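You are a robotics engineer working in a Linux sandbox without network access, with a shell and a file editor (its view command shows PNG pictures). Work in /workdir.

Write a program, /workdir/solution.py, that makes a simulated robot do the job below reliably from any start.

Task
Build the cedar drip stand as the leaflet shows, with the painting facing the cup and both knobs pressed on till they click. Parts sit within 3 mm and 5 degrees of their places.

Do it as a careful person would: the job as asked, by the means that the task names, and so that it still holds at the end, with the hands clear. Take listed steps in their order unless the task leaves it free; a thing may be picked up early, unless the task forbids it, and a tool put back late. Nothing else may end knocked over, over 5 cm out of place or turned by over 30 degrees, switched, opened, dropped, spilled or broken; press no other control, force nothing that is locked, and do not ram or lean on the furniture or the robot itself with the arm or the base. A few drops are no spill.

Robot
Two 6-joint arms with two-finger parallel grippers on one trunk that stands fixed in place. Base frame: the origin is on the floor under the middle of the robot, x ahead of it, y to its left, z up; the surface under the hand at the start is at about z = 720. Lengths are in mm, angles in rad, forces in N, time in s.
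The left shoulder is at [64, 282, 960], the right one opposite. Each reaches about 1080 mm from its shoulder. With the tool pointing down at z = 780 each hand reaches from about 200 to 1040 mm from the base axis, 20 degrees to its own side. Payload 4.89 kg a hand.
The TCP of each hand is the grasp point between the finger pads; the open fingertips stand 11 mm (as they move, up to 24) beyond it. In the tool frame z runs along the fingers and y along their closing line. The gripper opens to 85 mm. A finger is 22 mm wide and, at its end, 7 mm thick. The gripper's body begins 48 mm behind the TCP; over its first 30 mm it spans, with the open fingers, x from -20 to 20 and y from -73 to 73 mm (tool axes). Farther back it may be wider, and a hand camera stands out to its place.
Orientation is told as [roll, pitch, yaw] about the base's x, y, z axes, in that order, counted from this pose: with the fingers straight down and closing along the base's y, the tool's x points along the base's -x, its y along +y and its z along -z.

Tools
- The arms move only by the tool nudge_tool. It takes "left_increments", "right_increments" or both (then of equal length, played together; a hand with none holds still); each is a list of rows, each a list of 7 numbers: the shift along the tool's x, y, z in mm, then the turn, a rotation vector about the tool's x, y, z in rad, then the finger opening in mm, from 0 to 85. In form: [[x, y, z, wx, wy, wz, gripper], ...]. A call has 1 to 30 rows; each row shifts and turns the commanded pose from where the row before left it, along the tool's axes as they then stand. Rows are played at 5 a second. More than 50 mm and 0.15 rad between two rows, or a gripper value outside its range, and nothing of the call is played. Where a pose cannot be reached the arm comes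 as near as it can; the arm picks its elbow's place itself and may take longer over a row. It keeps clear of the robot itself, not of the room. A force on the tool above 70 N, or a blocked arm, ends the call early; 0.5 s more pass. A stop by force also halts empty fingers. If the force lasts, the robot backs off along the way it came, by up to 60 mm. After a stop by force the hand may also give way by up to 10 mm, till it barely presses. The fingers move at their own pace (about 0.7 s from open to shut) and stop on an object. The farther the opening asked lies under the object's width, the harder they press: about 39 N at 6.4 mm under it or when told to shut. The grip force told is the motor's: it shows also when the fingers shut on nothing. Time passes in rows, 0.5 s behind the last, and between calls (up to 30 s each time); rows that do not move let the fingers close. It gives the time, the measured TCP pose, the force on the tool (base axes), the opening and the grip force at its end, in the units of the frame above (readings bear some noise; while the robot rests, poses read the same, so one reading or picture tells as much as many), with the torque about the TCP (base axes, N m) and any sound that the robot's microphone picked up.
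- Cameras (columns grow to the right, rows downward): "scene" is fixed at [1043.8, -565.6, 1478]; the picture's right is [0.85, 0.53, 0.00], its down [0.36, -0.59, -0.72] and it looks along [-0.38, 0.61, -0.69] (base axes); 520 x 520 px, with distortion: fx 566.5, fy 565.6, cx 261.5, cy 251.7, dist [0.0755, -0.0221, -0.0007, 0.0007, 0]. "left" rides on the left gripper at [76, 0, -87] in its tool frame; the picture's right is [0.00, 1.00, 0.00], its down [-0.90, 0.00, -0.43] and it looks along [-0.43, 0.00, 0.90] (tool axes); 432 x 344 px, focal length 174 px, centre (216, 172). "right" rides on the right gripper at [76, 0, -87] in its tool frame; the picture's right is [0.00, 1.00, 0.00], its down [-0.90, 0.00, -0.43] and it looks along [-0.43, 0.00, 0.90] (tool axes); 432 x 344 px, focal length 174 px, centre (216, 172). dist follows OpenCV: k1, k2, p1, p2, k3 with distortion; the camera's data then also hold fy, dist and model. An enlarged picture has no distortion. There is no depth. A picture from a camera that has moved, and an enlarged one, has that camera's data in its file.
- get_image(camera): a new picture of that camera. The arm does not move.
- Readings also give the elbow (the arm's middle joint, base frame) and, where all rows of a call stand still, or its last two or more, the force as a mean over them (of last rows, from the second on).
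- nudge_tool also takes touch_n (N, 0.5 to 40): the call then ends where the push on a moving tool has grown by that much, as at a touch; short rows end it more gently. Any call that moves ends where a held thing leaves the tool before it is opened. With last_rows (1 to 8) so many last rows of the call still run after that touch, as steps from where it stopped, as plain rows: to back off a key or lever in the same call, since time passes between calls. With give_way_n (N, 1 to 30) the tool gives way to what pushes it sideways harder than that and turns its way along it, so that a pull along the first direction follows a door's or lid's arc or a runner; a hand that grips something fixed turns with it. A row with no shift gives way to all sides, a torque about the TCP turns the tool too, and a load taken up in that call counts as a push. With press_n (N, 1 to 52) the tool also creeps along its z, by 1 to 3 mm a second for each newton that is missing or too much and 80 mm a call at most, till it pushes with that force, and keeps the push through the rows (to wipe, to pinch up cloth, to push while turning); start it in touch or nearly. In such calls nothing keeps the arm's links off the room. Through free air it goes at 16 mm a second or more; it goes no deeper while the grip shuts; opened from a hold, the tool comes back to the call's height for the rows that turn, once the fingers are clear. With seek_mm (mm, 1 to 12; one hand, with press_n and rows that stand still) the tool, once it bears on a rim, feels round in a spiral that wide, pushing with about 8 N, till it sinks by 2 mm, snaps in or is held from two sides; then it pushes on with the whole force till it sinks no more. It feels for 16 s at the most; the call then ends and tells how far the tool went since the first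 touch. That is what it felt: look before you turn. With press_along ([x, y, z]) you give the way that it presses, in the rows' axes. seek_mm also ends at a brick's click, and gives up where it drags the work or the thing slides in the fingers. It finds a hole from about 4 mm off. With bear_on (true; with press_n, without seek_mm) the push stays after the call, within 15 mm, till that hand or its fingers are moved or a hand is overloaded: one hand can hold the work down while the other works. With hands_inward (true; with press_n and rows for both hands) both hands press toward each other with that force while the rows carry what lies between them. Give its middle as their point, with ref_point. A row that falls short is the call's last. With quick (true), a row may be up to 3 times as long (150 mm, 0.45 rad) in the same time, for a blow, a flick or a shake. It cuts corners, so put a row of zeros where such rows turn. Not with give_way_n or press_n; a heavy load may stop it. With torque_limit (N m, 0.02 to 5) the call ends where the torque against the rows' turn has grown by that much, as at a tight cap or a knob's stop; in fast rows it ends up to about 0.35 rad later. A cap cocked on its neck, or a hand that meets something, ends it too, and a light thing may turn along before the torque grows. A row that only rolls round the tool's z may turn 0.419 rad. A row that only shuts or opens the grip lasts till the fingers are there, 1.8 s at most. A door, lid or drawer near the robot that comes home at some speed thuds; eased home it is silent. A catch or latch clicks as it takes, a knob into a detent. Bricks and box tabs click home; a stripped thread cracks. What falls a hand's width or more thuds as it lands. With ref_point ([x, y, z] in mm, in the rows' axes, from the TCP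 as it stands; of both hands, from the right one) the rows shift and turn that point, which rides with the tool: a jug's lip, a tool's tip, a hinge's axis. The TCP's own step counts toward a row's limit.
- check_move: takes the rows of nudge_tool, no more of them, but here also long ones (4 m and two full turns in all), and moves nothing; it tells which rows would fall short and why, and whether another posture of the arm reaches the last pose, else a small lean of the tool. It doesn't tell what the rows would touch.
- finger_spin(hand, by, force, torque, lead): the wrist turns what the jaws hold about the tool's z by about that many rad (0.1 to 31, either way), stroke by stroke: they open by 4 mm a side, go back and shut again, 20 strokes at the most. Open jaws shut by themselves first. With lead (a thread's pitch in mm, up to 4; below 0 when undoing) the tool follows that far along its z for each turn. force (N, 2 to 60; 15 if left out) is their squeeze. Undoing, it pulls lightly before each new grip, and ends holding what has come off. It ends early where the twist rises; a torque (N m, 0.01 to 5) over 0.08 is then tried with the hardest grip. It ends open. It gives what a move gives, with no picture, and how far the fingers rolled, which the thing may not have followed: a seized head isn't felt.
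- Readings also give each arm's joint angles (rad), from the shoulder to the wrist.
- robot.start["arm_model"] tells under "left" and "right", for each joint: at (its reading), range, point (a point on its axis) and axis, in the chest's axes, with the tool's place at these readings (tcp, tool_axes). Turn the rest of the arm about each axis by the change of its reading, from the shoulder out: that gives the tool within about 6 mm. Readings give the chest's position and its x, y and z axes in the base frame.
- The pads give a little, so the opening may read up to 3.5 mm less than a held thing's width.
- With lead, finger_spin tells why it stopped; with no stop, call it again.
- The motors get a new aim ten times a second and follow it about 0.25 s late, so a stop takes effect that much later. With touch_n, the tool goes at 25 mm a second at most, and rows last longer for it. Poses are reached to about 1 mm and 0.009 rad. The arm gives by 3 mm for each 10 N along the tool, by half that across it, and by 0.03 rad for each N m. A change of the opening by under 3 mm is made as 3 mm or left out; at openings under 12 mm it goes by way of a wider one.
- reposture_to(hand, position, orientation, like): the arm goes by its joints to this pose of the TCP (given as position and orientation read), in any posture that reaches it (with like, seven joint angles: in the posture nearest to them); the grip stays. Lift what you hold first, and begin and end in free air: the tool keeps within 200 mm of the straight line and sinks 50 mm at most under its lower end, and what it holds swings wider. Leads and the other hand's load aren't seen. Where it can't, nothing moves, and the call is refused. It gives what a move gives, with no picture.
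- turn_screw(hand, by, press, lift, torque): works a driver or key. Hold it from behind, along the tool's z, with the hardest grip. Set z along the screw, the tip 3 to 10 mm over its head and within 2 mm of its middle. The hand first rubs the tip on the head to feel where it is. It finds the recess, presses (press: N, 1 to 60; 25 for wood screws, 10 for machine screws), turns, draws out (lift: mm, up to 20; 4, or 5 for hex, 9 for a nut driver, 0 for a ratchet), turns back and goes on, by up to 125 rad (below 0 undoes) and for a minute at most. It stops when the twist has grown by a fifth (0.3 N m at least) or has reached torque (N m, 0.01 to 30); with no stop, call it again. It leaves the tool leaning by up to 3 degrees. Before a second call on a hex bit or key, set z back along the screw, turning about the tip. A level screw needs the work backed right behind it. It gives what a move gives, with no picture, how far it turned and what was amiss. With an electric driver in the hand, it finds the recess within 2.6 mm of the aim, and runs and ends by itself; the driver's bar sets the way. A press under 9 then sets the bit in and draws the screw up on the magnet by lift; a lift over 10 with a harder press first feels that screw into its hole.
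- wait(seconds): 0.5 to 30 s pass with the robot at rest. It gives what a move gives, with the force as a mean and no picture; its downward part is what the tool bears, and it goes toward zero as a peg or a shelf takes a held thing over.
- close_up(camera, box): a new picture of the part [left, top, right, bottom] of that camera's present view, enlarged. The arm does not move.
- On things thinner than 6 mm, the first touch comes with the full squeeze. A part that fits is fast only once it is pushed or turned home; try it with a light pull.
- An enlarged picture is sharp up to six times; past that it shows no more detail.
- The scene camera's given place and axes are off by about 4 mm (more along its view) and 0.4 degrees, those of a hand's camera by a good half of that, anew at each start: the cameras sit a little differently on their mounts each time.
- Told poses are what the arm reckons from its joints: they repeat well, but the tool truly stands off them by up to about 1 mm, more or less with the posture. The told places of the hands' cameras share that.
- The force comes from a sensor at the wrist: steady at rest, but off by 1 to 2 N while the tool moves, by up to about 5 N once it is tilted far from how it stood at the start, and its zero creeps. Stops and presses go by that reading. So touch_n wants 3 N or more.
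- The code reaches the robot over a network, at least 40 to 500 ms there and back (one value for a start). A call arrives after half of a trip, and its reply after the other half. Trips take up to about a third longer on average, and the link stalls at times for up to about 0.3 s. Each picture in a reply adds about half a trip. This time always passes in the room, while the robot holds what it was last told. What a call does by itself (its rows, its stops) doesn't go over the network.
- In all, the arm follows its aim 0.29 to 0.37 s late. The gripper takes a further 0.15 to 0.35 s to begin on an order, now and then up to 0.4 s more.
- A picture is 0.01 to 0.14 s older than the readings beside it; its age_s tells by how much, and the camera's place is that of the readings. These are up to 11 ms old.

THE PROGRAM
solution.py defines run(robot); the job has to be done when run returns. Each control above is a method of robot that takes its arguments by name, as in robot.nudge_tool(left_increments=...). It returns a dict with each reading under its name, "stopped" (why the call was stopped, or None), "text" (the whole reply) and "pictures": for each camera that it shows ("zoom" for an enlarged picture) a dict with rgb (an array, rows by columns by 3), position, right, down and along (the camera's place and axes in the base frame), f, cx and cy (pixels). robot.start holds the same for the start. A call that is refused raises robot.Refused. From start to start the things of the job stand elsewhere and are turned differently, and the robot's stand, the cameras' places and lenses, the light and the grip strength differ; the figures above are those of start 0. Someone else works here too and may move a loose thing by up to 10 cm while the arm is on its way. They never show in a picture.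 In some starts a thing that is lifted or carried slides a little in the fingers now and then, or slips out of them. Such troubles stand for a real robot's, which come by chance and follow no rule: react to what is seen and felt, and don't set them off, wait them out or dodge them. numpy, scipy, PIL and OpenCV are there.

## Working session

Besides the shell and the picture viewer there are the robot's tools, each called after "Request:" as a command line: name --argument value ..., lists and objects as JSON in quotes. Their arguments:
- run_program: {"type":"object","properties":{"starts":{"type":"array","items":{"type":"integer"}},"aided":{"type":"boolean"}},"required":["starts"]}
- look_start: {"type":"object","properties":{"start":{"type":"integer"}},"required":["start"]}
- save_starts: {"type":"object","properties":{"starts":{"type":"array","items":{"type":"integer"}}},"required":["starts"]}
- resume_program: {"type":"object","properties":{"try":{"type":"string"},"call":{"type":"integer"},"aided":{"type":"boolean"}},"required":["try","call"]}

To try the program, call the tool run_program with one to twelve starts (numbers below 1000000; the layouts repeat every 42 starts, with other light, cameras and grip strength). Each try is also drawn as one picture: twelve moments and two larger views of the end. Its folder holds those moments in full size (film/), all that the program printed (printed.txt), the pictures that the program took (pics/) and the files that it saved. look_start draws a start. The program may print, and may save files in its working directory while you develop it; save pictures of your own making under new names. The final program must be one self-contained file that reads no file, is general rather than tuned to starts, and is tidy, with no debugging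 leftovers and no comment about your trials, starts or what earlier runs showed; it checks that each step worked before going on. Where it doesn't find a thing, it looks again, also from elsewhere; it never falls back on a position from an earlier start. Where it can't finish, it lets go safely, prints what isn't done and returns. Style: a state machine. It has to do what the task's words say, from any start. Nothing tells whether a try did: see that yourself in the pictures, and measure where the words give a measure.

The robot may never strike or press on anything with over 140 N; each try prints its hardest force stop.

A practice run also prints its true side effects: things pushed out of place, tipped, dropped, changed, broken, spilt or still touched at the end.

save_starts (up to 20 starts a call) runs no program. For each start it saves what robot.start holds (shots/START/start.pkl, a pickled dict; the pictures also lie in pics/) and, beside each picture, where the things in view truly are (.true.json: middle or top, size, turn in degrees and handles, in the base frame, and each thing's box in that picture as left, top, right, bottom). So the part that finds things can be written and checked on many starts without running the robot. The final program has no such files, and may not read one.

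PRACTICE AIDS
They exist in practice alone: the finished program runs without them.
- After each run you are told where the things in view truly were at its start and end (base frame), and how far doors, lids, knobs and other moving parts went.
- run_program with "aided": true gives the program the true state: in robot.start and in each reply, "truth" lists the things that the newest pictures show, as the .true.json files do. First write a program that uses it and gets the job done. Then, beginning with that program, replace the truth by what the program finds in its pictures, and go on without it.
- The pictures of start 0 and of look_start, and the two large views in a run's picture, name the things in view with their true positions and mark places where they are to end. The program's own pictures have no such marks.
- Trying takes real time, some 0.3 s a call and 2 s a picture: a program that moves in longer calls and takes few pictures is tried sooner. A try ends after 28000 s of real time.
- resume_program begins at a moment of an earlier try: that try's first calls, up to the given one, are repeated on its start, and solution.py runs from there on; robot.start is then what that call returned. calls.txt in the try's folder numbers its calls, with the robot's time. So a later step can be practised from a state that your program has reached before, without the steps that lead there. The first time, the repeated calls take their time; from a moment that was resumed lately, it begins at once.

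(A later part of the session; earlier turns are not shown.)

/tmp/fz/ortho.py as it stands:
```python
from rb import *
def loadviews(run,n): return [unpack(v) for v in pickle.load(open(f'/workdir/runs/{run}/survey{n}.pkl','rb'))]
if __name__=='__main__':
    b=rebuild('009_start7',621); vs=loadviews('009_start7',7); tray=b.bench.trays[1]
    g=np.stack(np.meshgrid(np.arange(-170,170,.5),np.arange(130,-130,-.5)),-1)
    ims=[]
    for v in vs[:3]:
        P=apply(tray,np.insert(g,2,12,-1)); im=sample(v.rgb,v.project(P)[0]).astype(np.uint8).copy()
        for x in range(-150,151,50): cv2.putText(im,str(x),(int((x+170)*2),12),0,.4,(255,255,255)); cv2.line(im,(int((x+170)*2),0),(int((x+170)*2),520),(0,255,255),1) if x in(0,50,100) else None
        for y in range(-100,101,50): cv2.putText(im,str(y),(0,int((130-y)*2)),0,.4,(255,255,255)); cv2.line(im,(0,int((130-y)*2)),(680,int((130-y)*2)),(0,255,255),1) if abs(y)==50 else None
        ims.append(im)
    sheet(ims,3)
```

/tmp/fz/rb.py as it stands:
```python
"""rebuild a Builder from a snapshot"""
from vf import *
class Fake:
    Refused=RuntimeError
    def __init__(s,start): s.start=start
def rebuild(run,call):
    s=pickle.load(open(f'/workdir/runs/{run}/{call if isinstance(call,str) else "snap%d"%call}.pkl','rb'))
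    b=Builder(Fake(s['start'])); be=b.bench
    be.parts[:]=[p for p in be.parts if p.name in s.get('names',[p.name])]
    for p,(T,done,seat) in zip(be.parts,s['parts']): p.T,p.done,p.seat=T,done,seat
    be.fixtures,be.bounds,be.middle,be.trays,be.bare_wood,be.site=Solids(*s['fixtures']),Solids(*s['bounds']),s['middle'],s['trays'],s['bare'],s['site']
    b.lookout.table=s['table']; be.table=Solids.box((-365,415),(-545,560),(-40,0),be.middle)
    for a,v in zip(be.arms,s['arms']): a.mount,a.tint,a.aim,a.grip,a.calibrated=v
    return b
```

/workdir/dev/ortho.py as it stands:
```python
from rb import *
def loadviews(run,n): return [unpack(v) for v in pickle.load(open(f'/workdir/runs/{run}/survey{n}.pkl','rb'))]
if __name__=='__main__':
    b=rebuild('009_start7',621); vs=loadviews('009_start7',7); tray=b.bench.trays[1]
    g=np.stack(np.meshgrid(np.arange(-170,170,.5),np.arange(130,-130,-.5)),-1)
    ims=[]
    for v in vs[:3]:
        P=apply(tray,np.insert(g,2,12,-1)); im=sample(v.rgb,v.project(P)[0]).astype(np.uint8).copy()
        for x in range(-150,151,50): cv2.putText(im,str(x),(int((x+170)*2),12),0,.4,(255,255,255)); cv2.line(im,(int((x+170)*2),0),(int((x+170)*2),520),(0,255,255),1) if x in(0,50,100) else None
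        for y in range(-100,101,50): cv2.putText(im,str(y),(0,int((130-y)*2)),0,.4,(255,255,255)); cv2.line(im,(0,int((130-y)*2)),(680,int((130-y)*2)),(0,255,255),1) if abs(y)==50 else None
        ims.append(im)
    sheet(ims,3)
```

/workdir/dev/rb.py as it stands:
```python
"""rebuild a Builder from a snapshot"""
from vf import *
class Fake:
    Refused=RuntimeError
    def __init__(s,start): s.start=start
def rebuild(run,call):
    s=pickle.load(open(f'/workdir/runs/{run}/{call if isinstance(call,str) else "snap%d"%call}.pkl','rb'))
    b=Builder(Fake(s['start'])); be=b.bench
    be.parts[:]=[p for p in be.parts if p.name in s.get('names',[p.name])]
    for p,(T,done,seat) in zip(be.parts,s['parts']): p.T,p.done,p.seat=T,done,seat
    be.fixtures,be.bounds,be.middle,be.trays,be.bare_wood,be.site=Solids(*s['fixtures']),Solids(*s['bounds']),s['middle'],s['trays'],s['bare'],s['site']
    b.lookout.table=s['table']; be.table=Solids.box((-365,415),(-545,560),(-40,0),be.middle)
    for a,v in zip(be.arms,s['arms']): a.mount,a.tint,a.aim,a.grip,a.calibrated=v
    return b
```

```bash
cd /workdir; cat src/40_arm.py; cd dev; sed -n '/call 291 /,/call 315 /p' ../runs/039_start88/log.txt | sed 's/  */ /g' | cut -c1-260
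```

```text
# ---------------------------------------------------------------- the arms

UPPER_ARM, FOREARM, WRIST_SIDE, WRIST_LINK, TOOL_LENGTH = 425.0, 392.0, 134.0, 100.0, 242.0
FULL_OPEN = 85.0
NO_LOAD = np.zeros((0, 4))
PALM = Solids.box((-20, 20), (-38, 38), (-110, -48))


def fingertip(opening):
    """How far the fingertips stand beyond the TCP."""
    return np.interp(opening, (0, 25, 40, 62, 72, 85), (24.4, 24.4, 22.9, 19.0, 16.0, 11.4))


def bar(a, b, half_width):
    """A link of the fingers between two points of the tool's y-z plane."""
    along = pose(frame(b - a, np.cross(b - a, EX)), a)
    return Solids.box((-half_width, half_width), (-6, 6), (-5, np.linalg.norm(b - a) + 5), along)


def finger_solids(opening):
    """The pads, and the parallel links that carry them."""
    tip, y = fingertip(opening), opening / 2
    swing = np.degrees(np.arcsin((y - 5.4) / 57.2))
    link, inner, outer = about(EX, -swing) @ vec(0, 0, 57.2), vec(0, 12.7, -76.6), vec(0, 30.6, -83.1)
    knuckle = outer + about(EX, 40.5 - swing) @ vec(0, 31.5, -3.8)
    pads = (Solids.box((-11, 11), (y, y + 7), (tip - 38, tip))
            + Solids.box((-8, 8), (y + 7, y + 13), (tip - 38, tip - 6)))
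    links = (bar(inner, inner + link, 19.5) + bar(outer, knuckle, 14) + bar(knuckle, outer + link, 14)
             + Solids.box((-14, 14), (y + 3, y + 26), (tip - 56, tip - 38)))
    return pads + pads.placed(at(0, 0, 0, 180)), links + links.placed(at(0, 0, 0, 180))


def hand_solids(mount):
    """The hand's rigid parts: palm, body, the camera on its stalk and the box opposite."""
    return (PALM + Solids.cylinder(42, (-200, -104))
            + Solids.box((-55, -27), (-15, 15), (-123, -85))
            + Solids.box((-14, 14), (-14, 14), (-28, 0), mount)
            + Solids.box((36, 72), (-8, 8), (-128, -100)))


class Kinematics:
    """One arm, elbow up and wrist down. Joints: swing, shoulder, elbow, pitch, lean, roll."""

    def __init__(self, foot):
        self.foot = np.asarray(foot, float)
        self.side = -np.sign(self.foot[1])

    def joints(self, T, slack=6.0):
        """The joints for a tool pose, or None where it is out of reach by `slack`."""
        z = T[:3, 2]
        wrist = T[:3, 3] - TOOL_LENGTH * z - self.foot
        spread = np.hypot(wrist[0], wrist[1])
        if spread < 2 * WRIST_SIDE or z[2] > 0.05:
            return None
        swing = np.arctan2(wrist[1], wrist[0]) - np.arcsin(self.side * WRIST_SIDE / spread)
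        ahead, across = vec(np.cos(swing), np.sin(swing), 0), vec(-np.sin(swing), np.cos(swing), 0)
        lean, pitch = np.arcsin(np.clip(z @ across, -1, 1)), np.arctan2(z @ ahead, -z[2])
        link = np.cos(pitch) * ahead + np.sin(pitch) * EZ
        roll = np.arctan2(T[:3, 1] @ link, -T[:3, 0] @ link)
        r, h = wrist @ ahead - WRIST_LINK * np.cos(pitch), wrist[2] - WRIST_LINK * np.sin(pitch)
        span = np.hypot(r, h)
        if not 200 < span < UPPER_ARM + FOREARM - slack or not 0.004 * slack - 1 < self.side * lean < 1.3:
            return None
        if abs(roll) > 3.05 - 0.01 * slack or not -1.3 < pitch < 1.5:
            return None
        elbow = np.arccos(np.clip((span ** 2 - UPPER_ARM ** 2 - FOREARM ** 2) / (2 * UPPER_ARM * FOREARM), -1, 1))
        shoulder = np.arctan2(h, r) + np.arctan2(FOREARM * np.sin(elbow), UPPER_ARM + FOREARM * np.cos(elbow))
        return vec(swing, shoulder, elbow, pitch, lean, roll)

    def spare(self, q):
        """How much farther the arm could stretch."""
        return UPPER_ARM + FOREARM - abs(UPPER_ARM + FOREARM * np.exp(1j * q[2]))

    def chain(self, q):
        """The tool's pose and the arm's links as (start, end, radius)."""
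        swing, shoulder, elbow, pitch, lean, roll = q
        ahead, across = vec(np.cos(swing), np.sin(swing), 0), vec(-np.sin(swing), np.cos(swing), 0)
        inward = self.side * across

        def slope(angle):
            return np.cos(angle) * ahead + np.sin(angle) * EZ

        bend = self.foot + UPPER_ARM * slope(shoulder)
        end = bend + FOREARM * slope(shoulder - elbow)
        knuckle, link = end + WRIST_SIDE * inward, slope(pitch)
        wrist = knuckle + WRIST_LINK * link
        z = np.cos(lean) * slope(pitch - np.pi / 2) + np.sin(lean) * across
        x = -np.cos(roll) * link - np.sin(roll) * np.cross(z, link)
        tool = pose(np.column_stack([x, np.cross(z, x), z]), wrist + TOOL_LENGTH * z)
        links = [(self.foot + 138 * inward, bend + 138 * inward, 62), (bend, end, 50),
                 (end - 20 * inward, knuckle, 48), (knuckle - 25 * link, wrist, 46),
                 (wrist - 25 * z, wrist + 50 * z, 46)]
        return tool, links

    def link_balls(self, q):
        return np.array([[*(a + (b - a) * t), r] for a, b, r in self.chain(q)[1]
                         for t in np.linspace(0, 1, int(np.linalg.norm(b - a) / 40) + 2)])

    def link_solids(self, q):
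        solids = Solids()
        for a, b, r in self.chain(q)[1]:
            along = pose(frame(b - a, vec(0.3, 0.5, 0.8)), a)
            solids += Solids.cylinder(r, (-0.7 * r, np.linalg.norm(b - a) + 0.7 * r), along)
        return solids


def make_pads():
    """The open finger pads in the tool's frame, by which a hand's camera is set right."""
    s = Shape("any", 1.0, 0.65)
    for k in (1, -1):
        s.line((11, k * 44.0, -23), (11, k * 44.0, 5), EX, k * EY)
        s.line((11, k * 49.1, -23), (11, k * 49.1, 5), EX, -k * EY)
        s.line((-10.8, k * 42.5, -23), (-10.8, k * 42.5, 5), -k * EY, EX)
        s.line((-6, k * 42.5, 11.0), (6, k * 42.5, 11.0), -k * EY, -EZ, 0.5)
        s.line((11, k * 44.5, -26.45), (11, k * 48.7, -26.45), EX, EZ, 0.3)
        s.line((9.8, k * 44.5, 9.4), (9.8, k * 48.7, 9.4), EX, -EZ, 0.3)
    s.solid(Solids.box((-11, 11), (-42, 42), (-20, 11)), screen=False)
    return s


PADS = make_pads()


class Arm:
    """One arm with its hand and camera: what it was told, what it reads and what it holds."""

    def __init__(self, robot, name, readings):
        self.robot, self.name, self.readings = robot, name, readings
        foot = vec(*readings["chest position"]) + readings["arm_model"][name]["point"][0]
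        self.kinematics = Kinematics(foot)
        self.aim, self.grip = self.T, FULL_OPEN
        picture = robot.start["pictures"][name]
        self.mount = inv(self.T) @ View(picture).T
        self.focal, self.centre = picture["f"], vec(picture["cx"], picture["cy"])
        self.size = vec(*picture["rgb"].shape[1::-1])
        self.body = hand_solids(self.mount)
        self.body_balls = balls(self.body, 14)
        self.finger_balls = {}
        self.tint, self.calibrated, self.heard_click = np.zeros(2), False, False
        self.park = self.kinematics.joints(pose(DOWN, (450, 1.25 * foot[1], 1190)))

    def reading(self, key):
        return self.readings[f"{self.name}_{key}"]

    @property
    def T(self):
        R = Rotation.from_euler("xyz", self.reading("orientation")).as_matrix() @ DOWN
        return pose(R, self.reading("position"))

    @property
    def opening(self):
        return self.reading("opening")

    @property
    def grips(self):
        """Whether something keeps the fingers from shutting as far as they were told."""
        return self.opening > self.grip + 2.5

    def note(self, reply):
        self.readings.update(reply)
        self.heard_click |= any(sound in str(reply.get("heard")) for sound in ("snap", "click"))
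        return reply

    @property
    def joints(self):
        return self.kinematics.joints(self.aim, -20.0)

    def balls_at(self, opening):
        """Balls that line the pads, and the rest of the hand, with the room that each should keep."""
        key = round(opening)
        if key not in self.finger_balls:
            pads, links = finger_solids(key)
            self.finger_balls[key] = (balls(pads, 3.5) + vec(0, 0, 0, 1.5),
                                      np.vstack([balls(links, 7), self.body_balls]) + vec(0, 0, 0, 3.5))
        return self.finger_balls[key]

    def room(self, q, opening, obstacles, load=NO_LOAD):
        """The least spare room around the arm, the hand and its load at these joints."""
        hand = moved_balls(self.kinematics.chain(q)[0], np.vstack([*self.balls_at(opening), load]))
        lining = np.vstack([hand, self.kinematics.link_balls(q) + vec(0, 0, 0, 12.0)])
        return obstacles.room(lining)

    def ease(self, poses, opening, obstacles, load=NO_LOAD):
        """A cost for taking these poses: infinite where one is out of reach or collides."""
        joints = list(itertools.takewhile(np.any, (self.kinematics.joints(T, 10.0) for T in poses)))
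        if len(joints) < len(poses) or np.ptp([q[5] for q in joints]) > 2:
            return np.inf
        room = 10.0
        for q in joints:
            room = min(room, self.room(q, opening, obstacles, load))
            if room < 0:
                return np.inf
        return (10.0 - room) / 12 + max(40 - min(map(self.kinematics.spare, joints)), 0) / 80

    def hand(self, opening):
        return sum(finger_solids(opening), self.body)

    def solids_at(self, q, opening):
        return self.hand(opening).placed(self.kinematics.chain(q)[0]) + self.kinematics.link_solids(q)

    def solids(self, own_view=False):
        """The arm as it stands; for its own camera, only what lies before the lens."""
        if not own_view:
            return self.solids_at(self.joints, self.opening)
        return sum(finger_solids(self.opening), PALM).placed(self.T)

    def play(self, poses, grip=None, step=45.0, angle=0.13, **options):
        """Move through the poses in straight lines; returns the last reply."""
        self.grip = self.grip if grip is None else float(np.clip(grip, 0, FULL_OPEN))
        track = [self.aim]
        for goal in poses:
            start = track[-1]
            distance, degrees = gap(start, goal)
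            n = int(np.ceil(max(distance / step, rad(degrees) / angle, 1e-9)))
            track += [blend(start, goal, (i + 1) / n) for i in range(n)]
        for first in range(0, len(track) - 1, 30):
            piece = track[first:first + 31]
            steps = [inv(a) @ b for a, b in zip(piece, piece[1:])]
            rows = [[*map(float, s[:3, 3]), *map(float, turn_of(s[:3, :3])), self.grip] for s in steps]
            reply = self.note(self.robot.nudge_tool(**{f"{self.name}_increments": rows}, **options))
            self.aim = piece[-1]
            if reply["stopped"]:
                between = [blend(a, b, t) for a, b in zip(piece, piece[1:]) for t in np.linspace(0, 1, 11)]
                self.aim = min(between, key=lambda T: np.dot(gap(T, self.T), (1, 2)))
                break
        distance, degrees = gap(self.aim, self.T)
        if {"press_n", "give_way_n"} & set(options) or distance > 12 or degrees > 4:
            self.aim = self.T
        elif not options:
            self.aim = blend(self.aim, self.T, 0.3)
        return reply

    def press(self, poses, force):
        """Move slowly through the poses while pushing straight down with this force."""
        return self.play(poses, step=4.0, press_n=force, press_along=[*map(float, self.aim[:3, :3].T @ -EZ)])

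    def reach(self, T, tolerance=0.3):
        """Come to the pose closely, trying again where the joints' steps leave an error."""
        self.play([T])
        for _ in range(5):
            error = T[:3, 3] - self.T[:3, 3]
            if np.hypot(error[0], error[1]) < tolerance:
                break
            self.play([pose(T[:3, :3] @ turn(RANDOM.normal(size=3) * 0.001), self.aim[:3, 3] + 0.6 * error)])

    def set_fingers(self, opening):
        return self.play([self.aim], opening)

    def sees(self, point):
        """Whether the point lies well within the camera's picture."""
        local = apply(inv(self.T @ self.mount), point)
        return (abs(local[:2]) * self.focal < 0.45 * self.size * local[2]).all()

    def window(self, points, border):
        """The box of the camera's picture that holds the points."""
        local = apply(inv(self.T @ self.mount), points)
        pixels = self.centre + self.focal * local[:, :2] / np.maximum(local[:, 2:], 20)
        return enclosing_box(pixels, self.size, border * self.focal / max(np.median(local[:, 2]), 50))

    def picture(self, points=None, border=8.0):
        """A picture of the whole view, or one enlarged around the points."""
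        if points is None:
            picture = self.robot.get_image(camera=self.name)["pictures"][self.name]
        else:
            picture = self.robot.close_up(camera=self.name, box=self.window(points, border))["pictures"]["zoom"]
        view = View(picture, self.tint)
        view.T, view.screens = self.T @ self.mount, self.solids(own_view=True)
        return view

    def calibrate(self):
        """Find where the camera truly sits, from the open fingers that it sees."""
        views = [self.picture(apply(self.T, list(itertools.product((-11, 11), (42 * k, 50 * k), (-26, 12)))), 7)
                 for k in (1, -1)]
        for view in views:
            view.T, view.screens = self.mount, Solids()
        found = fit(PADS, np.eye(4), views, 5.0, 0.3, pivot=self.mount[:3, 3], tries=4000)
        self.calibrated = found.good
        if self.calibrated:
            self.mount = inv(found.T) @ self.mount


def enclosing_box(pixels, size, border):
    """A box of the picture's proportions around the pixels, for six times at the most."""
    low, high = np.clip(pixels.min(0) - border, 0, size), np.clip(pixels.max(0) + border, 0, size)
    half = size / 2 * np.clip(((high - low) / size).max(), 1 / 6, 1)
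    middle = np.clip((low + high) / 2, half, size - half)
    return [round(float(x), 1) for x in (*(middle - half), *(middle + half))]
== lift [first knob] call 291 cpu 255
 292 t=844.9 nudge l n=3 p=[923.9 -9.7 787. ] F=[ 0. -1.6 -1.7] o=24.4 
 fit#131 knob views 1 share 0.57 n 184 moved [ 2.67 -1.04 -0.85] [ 0.01 -0.61 0. ] 0.0s
 fit#132 knob views 1 share 0.50 n 189 moved [ 1.66 -0.22 -2.13] [ 0.28 -1.37 -0. ] 0.2s
 fit#133 knob views 1 share 0.51 n 190 moved [ 1.56 -0.14 -2.2 ] [ 0.54 -1.34 -0. ] 0.4s
== carry [first knob] call 293 cpu 256
 294 t=851.9 nudge l n=27 p=[745.4 -70.9 985.5] F=[-3.4 -2.4 0.6] o=24.4 
== align [first knob] call 294 cpu 256
 296 t=856.3 nudge r n=14 p=[ 759.5 -145.1 1049.8] F=[ 2.2 -4.6 -2.8] o=84.8 
 fit#134 stand views 1 share 0.89 n 116 moved [-0.71 1.21 0.22] [ 0.03 0.04 -0.24] 0.1s
 fit#135 stand views 1 share 0.89 n 188 moved [-0.72 0.04 -0.16] [ 0.08 0.05 -0.27] 0.1s
 fit#136 post views 2 share 0.00 n 0 moved [ 0. 0. -0.] [0. 0. 0.] 0.0s
 fit#137 post views 2 share 0.80 n 88 moved [ 0.06 -0.05 -0.07] [0.01 0.01 0. ] 0.1s
 fit#138 top views 2 share 0.94 n 217 moved [-0.1 -0.07 -0.11] [ 0.08 0.09 -0.07] 0.1s
 fit#139 knob views 2 share 0.55 n 260 moved [ 0.82 -0.23 -1.81] [ 0.49 -0.04 0. ] 0.1s
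 fit#140 knob views 2 share 0.93 n 254 moved [-0.2 -0.65 -0.35] [ 2.57 -10.38 -0.15] 0.3s
== carry [first knob] call 297 cpu 258
 298 t=860.9 nudge l n=21 p=[ 658.7 -259.2 913.5] F=[-0.6 -1.9 -0.8] o=24.4 stopped in row 10 (left hand): the force on the tool passed its limit at 80 N (the readings are from after the 
!! SETBACK the left arm was stopped on its way: stopped in row 10 (left hand): the force on the tool passed its limit at 80 N (the readings are from after the stop); the commanded pose is now the measured one
== recover [first knob] call 298 cpu 259
 299 t=864.4 nudge r n=14 p=[ 449.2 -526.7 1189. ] F=[ 0.3 0.2 -0.6] o=84.8 
 300 t=865.2 nudge r n=1 p=[ 449.5 -526.4 1189.1] F=[ 0.3 0.4 -0.7] o=84.8 
 301 t=867.5 nudge r n=8 p=[ 528.5 -406.1 1074.6] F=[ 0. 0.5 -0.3] o=84.8 
 303 t=871.0 nudge r n=14 p=[ 758.4 -316.3 1074. ] F=[0.4 0.6 0. ] o=84.8 
 305 t=875.2 nudge r n=17 p=[ 450.7 -525.7 1189. ] F=[ 0.8 0.1 -0.6] o=84.8 
 fit#141 base views 2 share 0.14 n 300 moved [ 1.04 3.9 -0.16] [-0.01 0.01 0.82] 0.1s
 fit#142 stand views 2 share 0.25 n 619 moved [ 5.58 -96.78 0.21] [ 0.02 0.03 -88.04] 5.4s
 fit#143 base views 2 share 0.30 n 498 moved [ -1.3 -96.97 0.19] [ 0.04 0.01 -87.42] 2.4s
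!! SETBACK the stand is not found
== recover [first knob] call 305 cpu 268
 306 t=884.8 nudge r n=1 p=[ 450.6 -525.4 1189.3] F=[ 0.1 0.1 -0.4] o=84.8 
 307 t=887.0 nudge r n=8 p=[ 585.5 -450.4 1074.8] F=[ 0. 0.4 -0.4] o=84.8 
 309 t=891.0 nudge r n=16 p=[ 815. -360.4 1074.9] F=[ 0. 0.8 -0.8] o=84.8 
 311 t=896.0 nudge r n=21 p=[ 450.7 -525.4 1188.7] F=[ 0.6 -0.1 -0.4] o=84.8 
 fit#144 base views 2 share 0.22 n 369 moved [ 5.16 4.51 -0.24] [-0.02 0.02 0.56] 0.1s
 fit#145 stand views 2 share 0.55 n 953 moved [51.97 53.93 0.09] [ 0.19 -0.03 1.88] 5.4s
 fit#146 base views 2 share 0.25 n 419 moved [ 55.33 -63.69 0. ] [ 0.01 0. -178.12] 2.4s
 fit#147 post views 2 share 0.48 n 161 moved [-0.04 0.59 -0.07] [-0.02 -0.07 -0.05] 0.1s
 fit#148 post views 2 share 0.52 n 219 moved [ 0.2 -1.41 0.37] [-0.05 -0.09 -0. ] 0.1s
 fit#149 top views 2 share 0.83 n 240 moved [-0.27 -0.97 0.04] [-0.12 -0.05 0.05] 0.1s
== carry [first knob] call 311 cpu 277
 312 t=909.4 nudge l n=19 p=[ 667.5 -298.7 800.2] F=[-0.5 -0.1 -0.2] o=24.4 
== set_down [first knob] call 312 cpu 277
 fit#150 knob views 1 share 0.96 n 180 moved [-0.66 0.1 0.23] [-0.14 -0.25 -0. ] 0.0s
 fit#151 knob views 1 share 0.96 n 181 moved [-0.31 -0.25 0.33] [-0.06 -0.39 -1.19] 0.2s
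 314 t=910.6 nudge l n=1 {'touch_n': 5.0} p=[ 666.6 -297.7 799.3] F=[-0.9 -0.4 -0.5] o=24.1 
 DEV short 37.1
 315 t=914.8 nudge l n=17 {'touch_n': 4.0} p=[ 666.3 -297. 761.8] F=[ 0.6 -0.4 0. ] o=24.1 stopped in row 17 (left hand): the force on the tool changed by as much as was asked; the commanded pose now l 
 DEV short -0.4
== release [first knob] call 315 cpu 278
```

View /workdir/runs/039_start88/film.png

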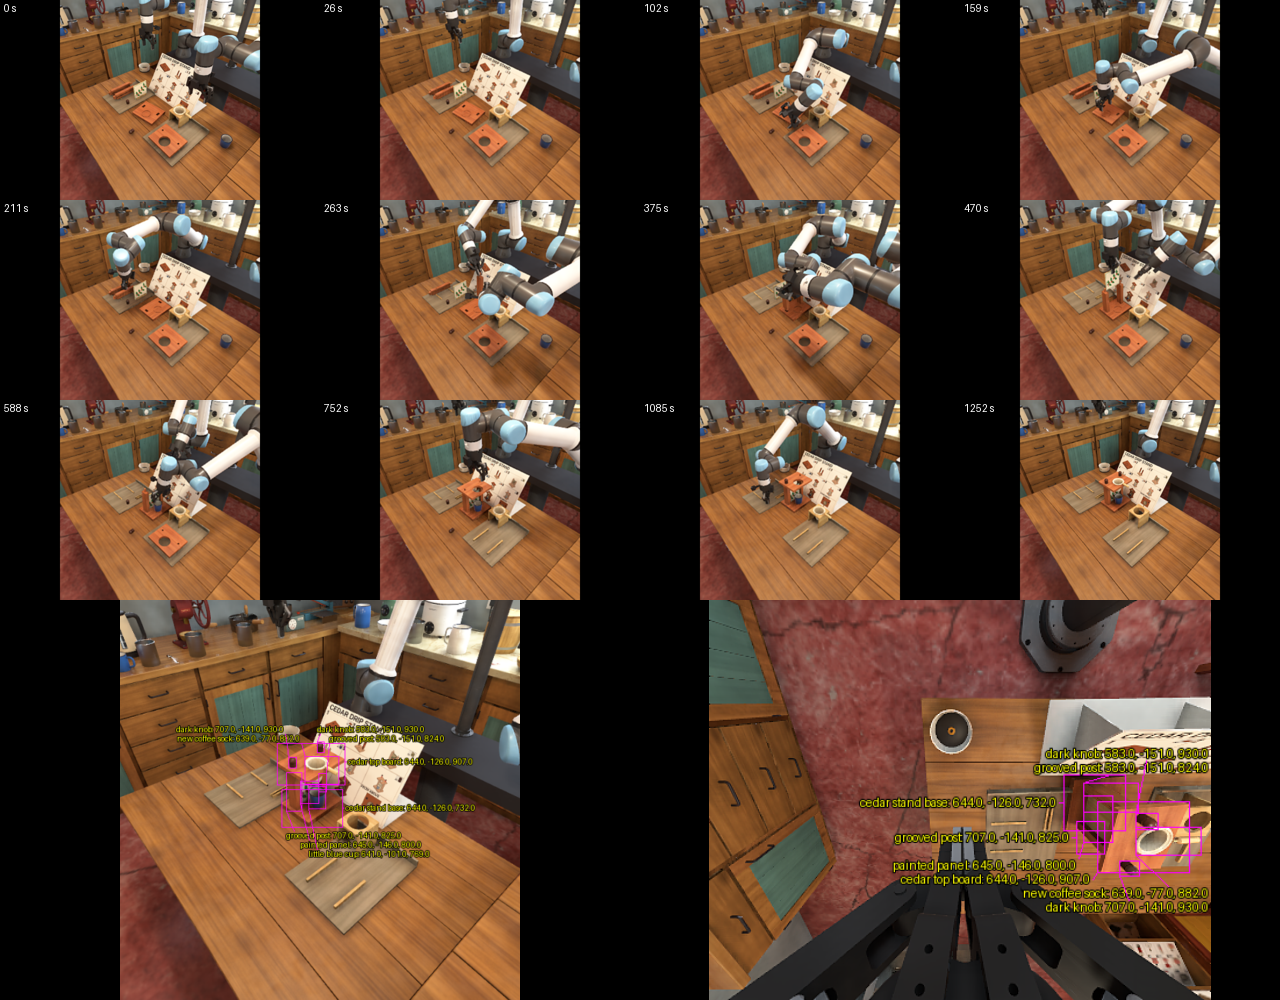

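```bash
cd /workdir/dev; cat t8.py | head -70; grep -n "^ *29[6-8]\b" ../runs/039_start88/calls.txt | cut -c1-300; ls ../runs/039_start88 | grep snap | tr '\n' ' '
```

```text
from ortho import *
import time,os,re
def snaps(run): return sorted(int(re.findall(r'\d+',f)[0]) for f in os.listdir(f'/workdir/runs/{run}') if f.startswith('snap'))
def parked(run,call=None):
    b=rebuild(run,call or snaps(run)[0])
    for a in b.bench.arms:
        a.aim=a.kinematics.chain(a.park)[0]; a.readings[a.name+'_opening']=85.; a.grip=85.
    return b
if __name__=='__main__':
    b=parked('018_start7'); be=b.bench
    for p in be.parts: print(p.name,show(p.T))
    for site in be.sites():
        t=time.time(); print(show(site)[:40],round(be.rehearse(site,8),2),round(time.time()-t,1))
296:296 856.3 s nudge_tool
297:297 856.4 s close_up
298:298 860.9 s nudge_tool
snap136.pkl snap177.pkl snap208.pkl snap246.pkl snap279.pkl snap335.pkl snap36.pkl snap379.pkl snap413.pkl snap450.pkl snap60.pkl snap93.pkl 
```

```bash
cd /workdir; cat src/70_lookout.py
```

```text
# ---------------------------------------------------------------- looking

WAYS = np.array([about(EZ, azimuth) @ about(EY, -height) @ EX
                 for azimuth in range(0, 360, 20) for height in (18, 32, 46, 60, 74)])
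ROUND_AXES = [EZ, -EZ] + [about(EZ, yaw) @ about(EY, tilt) @ EZ
                          for tilt, step in ((86, 24), (45, 45), (130, 45)) for yaw in range(0, 360, step)]


class Sight:
    """A piece of the scene, given by points around it, and the subjects to be seen in it."""

    def __init__(self, points, border, subjects):
        self.points, self.border, self.subjects = points, border, subjects
        self.centre = (points.min(0) + points.max(0)) / 2
        self.radius = np.linalg.norm(points - self.centre, axis=1).max() + border
        self.distance = max(185.0, 2.2 * self.radius + 20)
        self.seen = [[s.visible(self.centre + self.distance * way, self.centre, self.radius) for s in subjects]
                     for way in WAYS]
        self.plenty = 0.75 * np.max([[len(points) for points in row] for row in self.seen], 0) + 1

    def worth(self, eye, counts, taken):
        """From 0 to 1, what a view from the eye adds to those already taken."""
        value = np.sqrt(np.minimum(np.array(counts) / self.plenty, 1).prod())
        for view in taken:
            value *= ramp(np.linalg.norm(np.cross(unit(eye - self.centre), unit(view.eye - self.centre))), 0.25, 0.85)
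        return value

    def worth_of(self, view, taken):
        counts = [view.shows(s.visible(view.eye, self.centre, self.radius)).sum() for s in self.subjects]
        return self.worth(view.eye, counts, taken)


class Lookout:
    """Takes the hands' cameras about, and finds and measures things with them.

    `blanks` holds the (kind, place) at which a close look has found nothing.
    """

    def __init__(self, bench):
        self.bench, self.overview, self.table, self.blanks = bench, [], None, []
        self.fresh, self.shift, self.liking = False, np.zeros(3), np.ones(len(WAYS))

    def vary(self):
        """Look from other places than before."""
        self.shift, self.liking = RANDOM.uniform(-1, 1, 3) * (50, 60, 0), RANDOM.uniform(0.55, 1, len(WAYS))

    def picture(self, arm, sight=None):
        view = arm.picture(sight.points, sight.border) if sight else arm.picture()
        view.screens = view.screens + self.bench.other(arm).solids()
        return view

    def survey(self, arms):
        """Wide pictures of the whole table from above."""
        bench, self.overview, self.fresh = self.bench, [], True
        for arm in arms:
            bench.park(arm)
            arm.set_fingers(FULL_OPEN)
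        for arm in arms:
            side, views = np.sign(arm.kinematics.foot[1]), []
            for x, y, lean in ((570, 420, -6), (800, 330, -8), (740, 60, -5)):
                T = pose(about(EY, -lean) @ DOWN, vec(x, y * side, 1075) + self.shift)
                q = arm.kinematics.joints(T)
                if q is not None and arm.room(q, FULL_OPEN, bench.obstacles(arm)) > 10 and bench.travel(arm, [q]):
                    if not arm.calibrated:
                        arm.calibrate()
                    views.append(self.picture(arm))
            cast = colour_cast(views) if views else np.zeros(2)
            arm.tint = arm.tint + cast
            for view in views:
                view.balance(cast)
            self.overview += views
            bench.park(arm)

    def find_fixtures(self):
        """Find the trays and the collecting cup; tells whether that worked."""
        bench, views = self.bench, self.overview
        field = np.maximum(level_map(views, "grey", TABLE + TRAY_HEIGHT), level_map(views, "cedar", TABLE + 30))
        pair = TRAY.solids.placed(at(0, 245, 0)) + TRAY.solids.placed(at(0, -245, 0))
        best = None
        for _, T in footprints(field, pair, at(0, 0, TABLE + TRAY_HEIGHT), range(-15, 16, 3), True, 4):
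            fits = [fit(TRAY, T @ at(0, y, 0), views, (14, 14, 1), (0.2, 0.2, 3)) for y in (-245, 245)]
            if not best or sum(f.share for f in fits) > sum(f.share for f in best):
                best = fits
        if not best or not all(f.good for f in best):
            return False
        wood = level_map(views, "wood", TABLE)
        bench.furnish([at(*f.T[:2, 3], TABLE + TRAY_HEIGHT, yaw_of(f.T)) for f in best], wood)
        away = bench.fixtures.distances(np.insert(CELLS, 2, TABLE + 5, 1)).min(0).reshape(GRID.shape[:2])
        self.table = bench.table.distances(np.insert(CELLS, 2, TABLE - 20, 1)).reshape(GRID.shape[:2]) < -10
        bench.bare_wood = ndimage.uniform_filter(wood * self.table, 25)
        field = level_map(views, "grey", TABLE + 48) * (away > 20)
        for _, T in footprints(field, BOWL.solids, at(0, 0, TABLE), [0], self.table, 4):
            found = fit(BOWL, T, views, (16, 16, 2), 0.5)
            if found.good:
                bench.fixtures += BOWL.solids.placed(found.T).grown(4)
        return True

    def spots_of(self, kind, others):
        """(Score, pose) for the places where the wide pictures show a round part's colour and size."""
        found, radius = [], kind.corners[:, 0].max()
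        decks = [part for part in self.bench.parts if part.done and part.kind.deck is not None]
        for floor, weight in [(TABLE + 2, 1.0)] + [(part.T[2, 3] + part.kind.deck, 0.6) for part in decks]:
            field = level_map(self.overview, kind.colour, floor + radius, others.grown(-2))
            region = ndimage.binary_dilation(self.table, iterations=4)
            if weight < 1:
                region = self.bench.stand_space().distances(np.insert(CELLS, 2, floor, 1)).reshape(field.shape) < 0
            found += [(weight * score, pose(p=vec(*place, floor + radius) - kind.middle))
                      for score, place in blobs(field, radius, 4 * round(0.36 * radius + 1), region, 30)]
        return found

    def level_traces(self, kind, others, material="sought"):
        """(Score, pose) for the places where the wide pictures show the outline of a part that lies level."""
        found = []
        for rest, height in itertools.product(kind.rests, (4, 18)):
            T = kind.grounded(rest[:3, :3], TABLE + height)
            heights = apply(T, kind.corners)[:, 2]
            level = heights.max() - 4 if np.ptp(heights) < 45 else heights.mean()
            field = level_map(self.overview, material, level, others.grown(-2)) * self.table
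            traces = footprints(field, kind.shape.solids, T, range(0, 360, 8), self.table, 40)
            found += [pair for pair in traces if others.room(moved_balls(pair[1], kind.balls[::3])) > -22][:14]
        return sorted(found, key=lambda pair: -pair[0])[:14]

    def leaning_traces(self, kind):
        """(Score, pose) for the ways in which a part could fill the space where something like it is seen."""
        hull = Hull(self.overview)
        found = [pair for middle in hull.lumps(3) for pair in hull.lodge(kind, middle)]
        return sorted(found, key=lambda pair: -pair[0])[:20]

    def find_stand(self):
        """Find the stand anew in the wide pictures, whole or by its base alone."""
        bench, stand = self.bench, self.bench.stand()
        found = bench.subject(bench.base).fit(self.overview, (4, 4, 1), (0.3, 0.3, 2), np.zeros(3))
        if found.share < 0.5:
            loose = bench.things([part for part in bench.parts if part.done])
            traces = self.level_traces(bench.base.kind, loose, "cedar")
            starts = [at(*T[:2, 3], stand.T[2, 3], yaw_of(T) + flip) for _, T in traces for flip in (0, 180)]
            found = max((Subject(shape, stand.T, loose).fit(self.overview, (10, 10, 1), (0.3, 0.3, 5), np.zeros(3),
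                                                            [stand.T] + starts)
                         for shape in (stand.shape, BASE)), key=Fit.worth)
        if not found.good:
            raise Setback("the stand is not found")
        if max(gap(found.T, stand.T)) > 4:
            bench.move_stand(at(*found.T[:2, 3], stand.T[2, 3], yaw_of(found.T)))

    def strike_off(self, views, shift):
        """Count as not built in, and return, the parts that these views ought to show and do not."""
        parts = [part for part in self.bench.parts[1:] if part.done and part.kind.colour == "cedar"]
        fits = [self.bench.subject(part).fit(views, shift, 0.5, part.kind.middle) for part in parts]
        gone = [part for part, found in zip(parts, fits) if found.count > 50 and found.share < 0.27]
        for part in gone:
            part.done = False
        return gone

    def place_parts(self, parts):
        """Note where the wide pictures suggest that these parts lie; a small one stays where they still show it."""
        for part in [p for p in parts if p.kind.round and p.T is not None]:
            kind, spots = part.kind, self.spots_of(part.kind, self.bench.things([part]))
            offsets = [apply(T, kind.middle) - apply(part.T, kind.middle) for score, T in spots if score > 0.12]
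            if all(np.hypot(x, y) > 12 for x, y, _ in offsets):
                part.T = None
        for part in sorted(parts, key=lambda p: p.kind.round):
            part.T = next(iter(self.guesses(part)), None)

    def guesses(self, part, thorough=False):
        """Poses in which the part may lie, by the wide pictures, the likeliest first."""
        bench, kind = self.bench, part.kind
        others = bench.things([part])
        taken = sum((p.solids() for p in bench.parts if p.T is not None and p is not part), bench.bounds)

        def rated(found):
            found = [pair for pair in found if taken.distances(apply(pair[1], kind.middle[None])).min() > -4]
            if kind.round:
                return found
            fits = [(score, fit(kind.shape, T, self.overview, 8.0, 7.0, others, kind.middle)) for score, T in found]
            return [(score / 4 + f.share * ramp(f.count, -400, 500), f.T)
                    for score, f in fits if f.share > 0.25 and bench.possible(part, f.T, 4.0)]

        def promise(pair):
            place = apply(pair[1], kind.middle)
            return pair[0] * 0.6 ** sum(k is kind and np.linalg.norm(p - place) < 22 for k, p in self.blanks)

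        found = [(0.8, bench.trays[tray] @ T) for tray, T in kind.stores]
        found += [] if part.T is None else [(1.0, part.T)]
        found = rated(found + ([(0.3, bench.seats(part)[0])] if part.grasped else []))
        if kind.round:
            found += rated(self.spots_of(kind, others))
        elif thorough or all(score < 0.7 for score, _ in found):
            for view in self.overview:
                view.seek(kind.colour, others + bench.table)
            found += rated(self.level_traces(kind, others))
            if thorough or all(score < 0.7 for score, _ in found):
                found += rated(self.leaning_traces(kind))
        poses = []
        for _, T in sorted(found, key=promise, reverse=True):
            if all(np.linalg.norm(apply(T, kind.middle) - apply(P, kind.middle)) > 22 for P in poses):
                poses.append(T)
        return poses[:4]

    def viewpoints(self, arm, sight, taken, elevation, keep_off):
        """Joints from which the arm's camera adds to the views taken, the best first."""
        other, obstacles = self.bench.other(arm).solids(), self.bench.obstacles(arm) + keep_off
        liking = self.liking * np.exp(-((np.degrees(np.arcsin(WAYS[:, 2])) - elevation) / 55) ** 2)

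        def worth(i, scale, seen):
            eye = sight.centre + scale * sight.distance * WAYS[i]
            seen = seen or [s.visible(eye, sight.centre, sight.radius) for s in sight.subjects]
            return liking[i] * sight.worth(eye, [(~other.hide(eye, points)).sum() for points in seen], taken) + 1e-6

        costs = -np.log([worth(i, 1.0, seen) for i, seen in enumerate(sight.seen)])
        found = [(3.0, None)]
        for i, scale in itertools.product(np.argsort(costs), (1.0, 1.3, 1.7)):
            least, options = found[:3][-1][0] - 0.6 * np.log(scale) - costs[i], []
            for roll, above in itertools.product(range(0, 360, 30), (16, 28)) if least > 0 else ():
                R = frame(-WAYS[i], -EZ) @ about(EZ, roll) @ about(EX, -above)
                q = arm.kinematics.joints(pose(R, sight.centre + scale * sight.distance * WAYS[i]) @ inv(arm.mount), 12)
                if q is not None:
                    options.append((0.1 * abs(q - arm.joints).max() + above / 300, q))
            for cost, q in sorted(options, key=lambda option: option[0]):
                if cost < least and arm.room(q, arm.opening, obstacles) > 18:
                    found.append((cost + 0.6 * np.log(scale) - np.log(worth(i, scale, None)), q))
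                    found.sort(key=lambda option: option[0])
                    break
        return [q for cost, q in found[:3] if cost < 3.0]

    def two_views(self, sight, movers, elevation, keep_off=Solids(), anew=False):
        """Pictures of the sight from two sides, from where the cameras are if that will do."""
        views = []
        for arm in [] if anew else self.bench.arms:
            if np.linalg.norm(arm.T[:3, 3] - sight.centre) < 1.8 * sight.distance and arm.sees(sight.centre):
                view = self.picture(arm, sight)
                if sight.worth_of(view, views) > 0.45:
                    views.append(view)
        for arm in movers:
            while len(views) < 2:
                ends = self.viewpoints(arm, sight, views, elevation, keep_off)
                if not self.bench.travel(arm, ends, keep_off=keep_off):
                    break
                views.append(self.picture(arm, sight))
        if not views:
            raise Setback("no camera finds a place to look from")
        return views

    def examine(self, part, guess):
        """Look at a part closely from two sides; tells whether it is there, and notes its pose."""
        bench, kind = self.bench, part.kind
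        part.T, middle = guess, apply(guess, kind.middle)
        arms = sorted(bench.arms, key=lambda arm: np.linalg.norm(middle - arm.kinematics.foot))
        arms = [arm for arm in arms if arm is not bench.giver]
        for arm in arms[1:]:
            bench.park(arm)
        subject = bench.subject(part)
        views = self.two_views(Sight(apply(guess, kind.corners), 16.0, [subject]), arms, 52.0)
        if kind.round:
            turns = [guess[:3, :3]] + [frame(axis, vec(0.1, 0.2, 1)) for axis in ROUND_AXES]
            centres = middle, thickest(views, kind.colour, middle)
            starts = [pose(R, centre - R @ kind.middle) for R in turns for centre in centres]
            found = subject.fit(views, kind.middle[2] / 5 + 2, (14, 14, 0.1), kind.middle, starts)
            found = subject.cast_about(views, found, 120.0, kind.middle)
        else:
            found = subject.fit(views, 9.0, 7.0, kind.middle, [guess, guess])
            if found.share < 0.72:
                starts = [found.T @ turned_about(corner, about(axis, angle)) for corner in kind.corners[[0, 3, 5, 6]]
                          for axis in (EX, EY, EZ) for angle in (-28, -14, 14, 28)]
                found = found.unless(subject.fit(views, 9.0, 7.0, kind.middle, starts))
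            starts = [T @ twin for T in (found.T, guess) for twin in kind.twins]
            found = found.unless(subject.fit(views, 9.0, 7.0, kind.middle, starts))
        there = found.good and found.worth() > 45 * kind.round and bench.possible(part, found.T, 1.0)
        part.T = kind.levelled(found.T) if there else None
        if not there:
            self.blanks.append((kind, middle))
        return there

    def anchor(self, views, centre, shift, without=None):
        """Set each view right by the stand that it shows; returns those for which that worked."""
        bench, stand = self.bench, self.bench.stand(without)
        pivot = apply(inv(stand.T), centre)
        fits = [stand.fit([view], (shift, shift, 0.5), (0.25, 0.25, shift / 3), pivot) for view in views]
        kept = [(view, found) for view, found in zip(views, fits) if found.good]
        if kept:
            surest = max((found for _, found in kept), key=Fit.worth).T
            T = at(0, 0, stand.T[2, 3], yaw_of(surest))
            bench.move_stand(shifted(T, (apply(surest, pivot) - apply(T, pivot)) * (1, 1, 0)))
        for view, found in kept:
            view.T = bench.base.T @ inv(found.T) @ view.T
        return [view for view, _ in kept]
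```

```bash
cd /workdir/dev; cat debug.py; cat ortho.py | head -60
```

```text
# ======================================================= development wrapper
import pickle, time, os, traceback, sys
np.set_printoptions(suppress=True, precision=2, linewidth=200)
DEV = dict(n=0, calls=0, log=open('log.txt', 'w'), fits=0)
import builtins
def L(*a): builtins.print(*a, file=DEV['log'], flush=True)
_print = builtins.print
def print(*a, **k):
    if str(a[0]).startswith('DEV'): L('  ', *a)
    else: _print(*a, **k)
def _show(T): return 'None' if T is None else f'{T[:3,3].round(1)} yaw {yaw_of(T):.1f} z {T[:3,2].round(3)}'
def _pack(v): return dict(rgb=v.rgb.astype(np.uint8), T=v.T.copy(), f=v.f, centre=v.centre, screens=(v.screens.poses, v.screens.halves, v.screens.radii), tint=getattr(v, 'tint', (0, 0)))
_balance = View.balance
def balance(self, tint):
    self.tint = np.add(getattr(self, 'tint', (0, 0)), tint); _balance(self, tint)
View.balance = balance
_sfit = Subject.fit
def sfit(self, views, shift, angle, pivot, starts=None):
    t = time.process_time(); f = _sfit(self, views, shift, angle, pivot, starts); DEV['fits'] += 1
    name = next((k for k, v in KINDS.items() if v.shape is self.shape), 'stand')
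    d = inv(self.T) @ f.T
    L(f'   fit#{DEV["fits"]} {name} views {len(views)} share {f.share:.2f} n {f.count} moved {apply(d, pivot) - pivot} {np.degrees(turn_of(d[:3,:3]))} {time.process_time()-t:.1f}s')
    sh = self.shape
    pickle.dump(dict(name=name, views=[_pack(v) for v in views], T=self.T, found=f.T, share=f.share, shift=shift, angle=angle, pivot=pivot, starts=starts,
                     screens=(self.screens.poses, self.screens.halves, self.screens.radii),
                     shape=None if name != 'stand' else (sh.samples, sh.lathes, (sh.solids.poses, sh.solids.halves, sh.solids.radii), (sh.screens.poses, sh.screens.halves, sh.screens.radii))),
                open(f'fit{DEV["fits"]:03d}.pkl', 'wb'))
    return f
Subject.fit = sfit
_survey = Lookout.survey
def survey(self, *a, **k):
    _survey(self, *a, **k); DEV['n'] += 1
    pickle.dump([_pack(v) for v in self.overview], open(f'survey{DEV["n"]}.pkl', 'wb'))
Lookout.survey = survey
_misfit = Builder.misfit
def misfit(self, part, views, proud=0.0):
    o, f = _misfit(self, part, views, proud); L(f'   DEV misfit {part.name} {o:.2f} {f.share:.2f}', (inv(part.T) @ f.T)[:3, 3].round(1)); return o, f
Builder.misfit = misfit
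_glide = Builder.glide
def glide(self, *a, **k):
    out = _glide(self, *a, **k)
    if self.hold is not None: L(f'   DEV short {self.short:.1f}')
    return out
Builder.glide = glide
class Spy:
    def __init__(s, r): s.r = r; s.start = r.start; s.Refused = r.Refused
    def __getattr__(s, k):
        def call(**kw):
            DEV['calls'] += 1; out = getattr(s.r, k)(**kw)
            if k not in ('close_up', 'get_image'):
                h = 'left' if 'left_increments' in kw else 'right'; rows = kw.get(h + '_increments', [])
                opts = {a: b for a, b in kw.items() if 'incr' not in a and 'along' not in a}
                extra = {a: b for a, b in out.items() if 'sound' in a or 'hear' in a}
                L(f'  {DEV["calls"]} t={out.get("clock")} {k[:5]} {h[0]} n={len(rows)} {opts or ""} p={np.array(out[h+"_position"])} F={np.array(out[h+"_ft_force"])} o={out[h+"_opening"]} {(out["stopped"] or "")[:110]} {extra or ""}')
                tail = [l for l in out['text'].split('\n') if 'short' in l or 'could not' in l]
                if tail: L('      TEXT', tail)
            return out
        return call
def _snapshot(b):
    be = b.bench; S = lambda s: (s.poses, s.halves, s.radii)
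    return dict(parts=[(p.T, p.done, p.seat) for p in be.parts], names=[p.name for p in be.parts], fixtures=S(be.fixtures), bounds=S(be.bounds), middle=be.middle, top=S(be.table), trays=be.trays, bare=be.bare_wood, site=be.site,
                arms=[(a.mount, a.tint, a.aim, a.grip, a.calibrated) for a in be.arms], table=b.lookout.table, start={k: v for k, v in be.arms[0].robot.start.items() if k != 'truth'}, calls=DEV['calls'])
def _restore(b, s):
    be = b.bench
    be.parts[:] = [p for p in be.parts if p.name in s.get('names', [p.name])]
    for p, (T, done, seat) in zip(be.parts, s['parts']): p.T, p.done, p.seat = T, done, seat
    be.fixtures, be.bounds, be.middle, be.trays, be.bare_wood, be.site = Solids(*s['fixtures']), Solids(*s['bounds']), s['middle'], s['trays'], s['bare'], s['site']
    b.lookout.table = s['table']; be.table = Solids(*s['top']) if 'top' in s else Solids.box((-365, 415), (-540, 560), (-40, 0), be.middle); b.plan = Plan(be.arms[0], None, None, 0, False)
    for a, v in zip(be.arms, s['arms']): a.mount, a.tint, a.aim, a.grip, a.calibrated = v
def _wrap(name):
    f = getattr(Builder, name)
    def g(self):
        L(f'== {name} [{self.part.name if self.part else ""}] call {DEV["calls"]} cpu {time.process_time():.0f}')
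        if name == 'next_step':
            pickle.dump(_snapshot(self), open(f'snap{DEV["calls"]}.pkl', 'wb'))
            if STOP_AFTER and any(p.done and p.name == STOP_AFTER for p in self.bench.parts): return None
        try: out = f(self)
        except Setback as e: L('!! SETBACK', e); raise
        if name == 'start':
            for p in self.bench.parts: L('   ', p.name, _show(p.T))
            L('    site', _show(self.bench.site))
        if name == 'locate': L('    at', _show(self.part.T))
        if name == 'choose_way' and self.trick: L('    plan trick', self.trick[0].name, _show(self.trick[1].entry[1]) + f' opening {self.trick[1].opening:.1f} grasp {self.trick[1].grasp.T[:3,3].round()}' if len(self.trick) == 2 else _show(self.trick[2]))
        elif name in ('choose_way', 'hold_out', 'lift') and self.plan and self.plan.grasp and (name != 'lift' or self.trick):
            p = self.plan; L(f'    plan {p.arm.name} cost {p.cost:.2f} final {p.final} mating {p.mating} grasp {p.grasp.T[:3,3].round()} z {p.grasp.T[:3,2].round(2)} x {p.grasp.T[:3,0].round(2)} goal {_show(p.goal)}')
        return out
    setattr(Builder, name, g)
for _n in STATES: 
    if hasattr(Builder, _n): _wrap(_n)
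def run(robot):
    spy = Spy(robot)
    if RESUME:
        t = next((t['centre'] for t in robot.get_image(camera='scene').get('truth') or [] if t['name'] == 'cedar stand base'), [0, 0]); s = min((pickle.load(open(f, 'rb')) for f in RESUME.split()), key=lambda s: np.linalg.norm(s['parts'][0][0][:2, 3] - t[:2])); now = dict(robot.start); spy.start = s['start']; DEV['calls'] = s['calls']
        b = Builder(spy); b.bench.arms[0].note(robot.wait(seconds=0.5)); DEV['calls'] += 2; _restore(b, s); b.start, real = b.next_step, b.start
    else: b = Builder(spy)
    try: b.run()
    except Exception: L(traceback.format_exc()); print(traceback.format_exc()[-600:])
    L('END calls', DEV['calls'], 'cpu', time.process_time())
from rb import *
def loadviews(run,n): return [unpack(v) for v in pickle.load(open(f'/workdir/runs/{run}/survey{n}.pkl','rb'))]
if __name__=='__main__':
    b=rebuild('009_start7',621); vs=loadviews('009_start7',7); tray=b.bench.trays[1]
    g=np.stack(np.meshgrid(np.arange(-170,170,.5),np.arange(130,-130,-.5)),-1)
    ims=[]
    for v in vs[:3]:
        P=apply(tray,np.insert(g,2,12,-1)); im=sample(v.rgb,v.project(P)[0]).astype(np.uint8).copy()
        for x in range(-150,151,50): cv2.putText(im,str(x),(int((x+170)*2),12),0,.4,(255,255,255)); cv2.line(im,(int((x+170)*2),0),(int((x+170)*2),520),(0,255,255),1) if x in(0,50,100) else None
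        for y in range(-100,101,50): cv2.putText(im,str(y),(0,int((130-y)*2)),0,.4,(255,255,255)); cv2.line(im,(0,int((130-y)*2)),(680,int((130-y)*2)),(0,255,255),1) if abs(y)==50 else None
        ims.append(im)
    sheet(ims,3)
```

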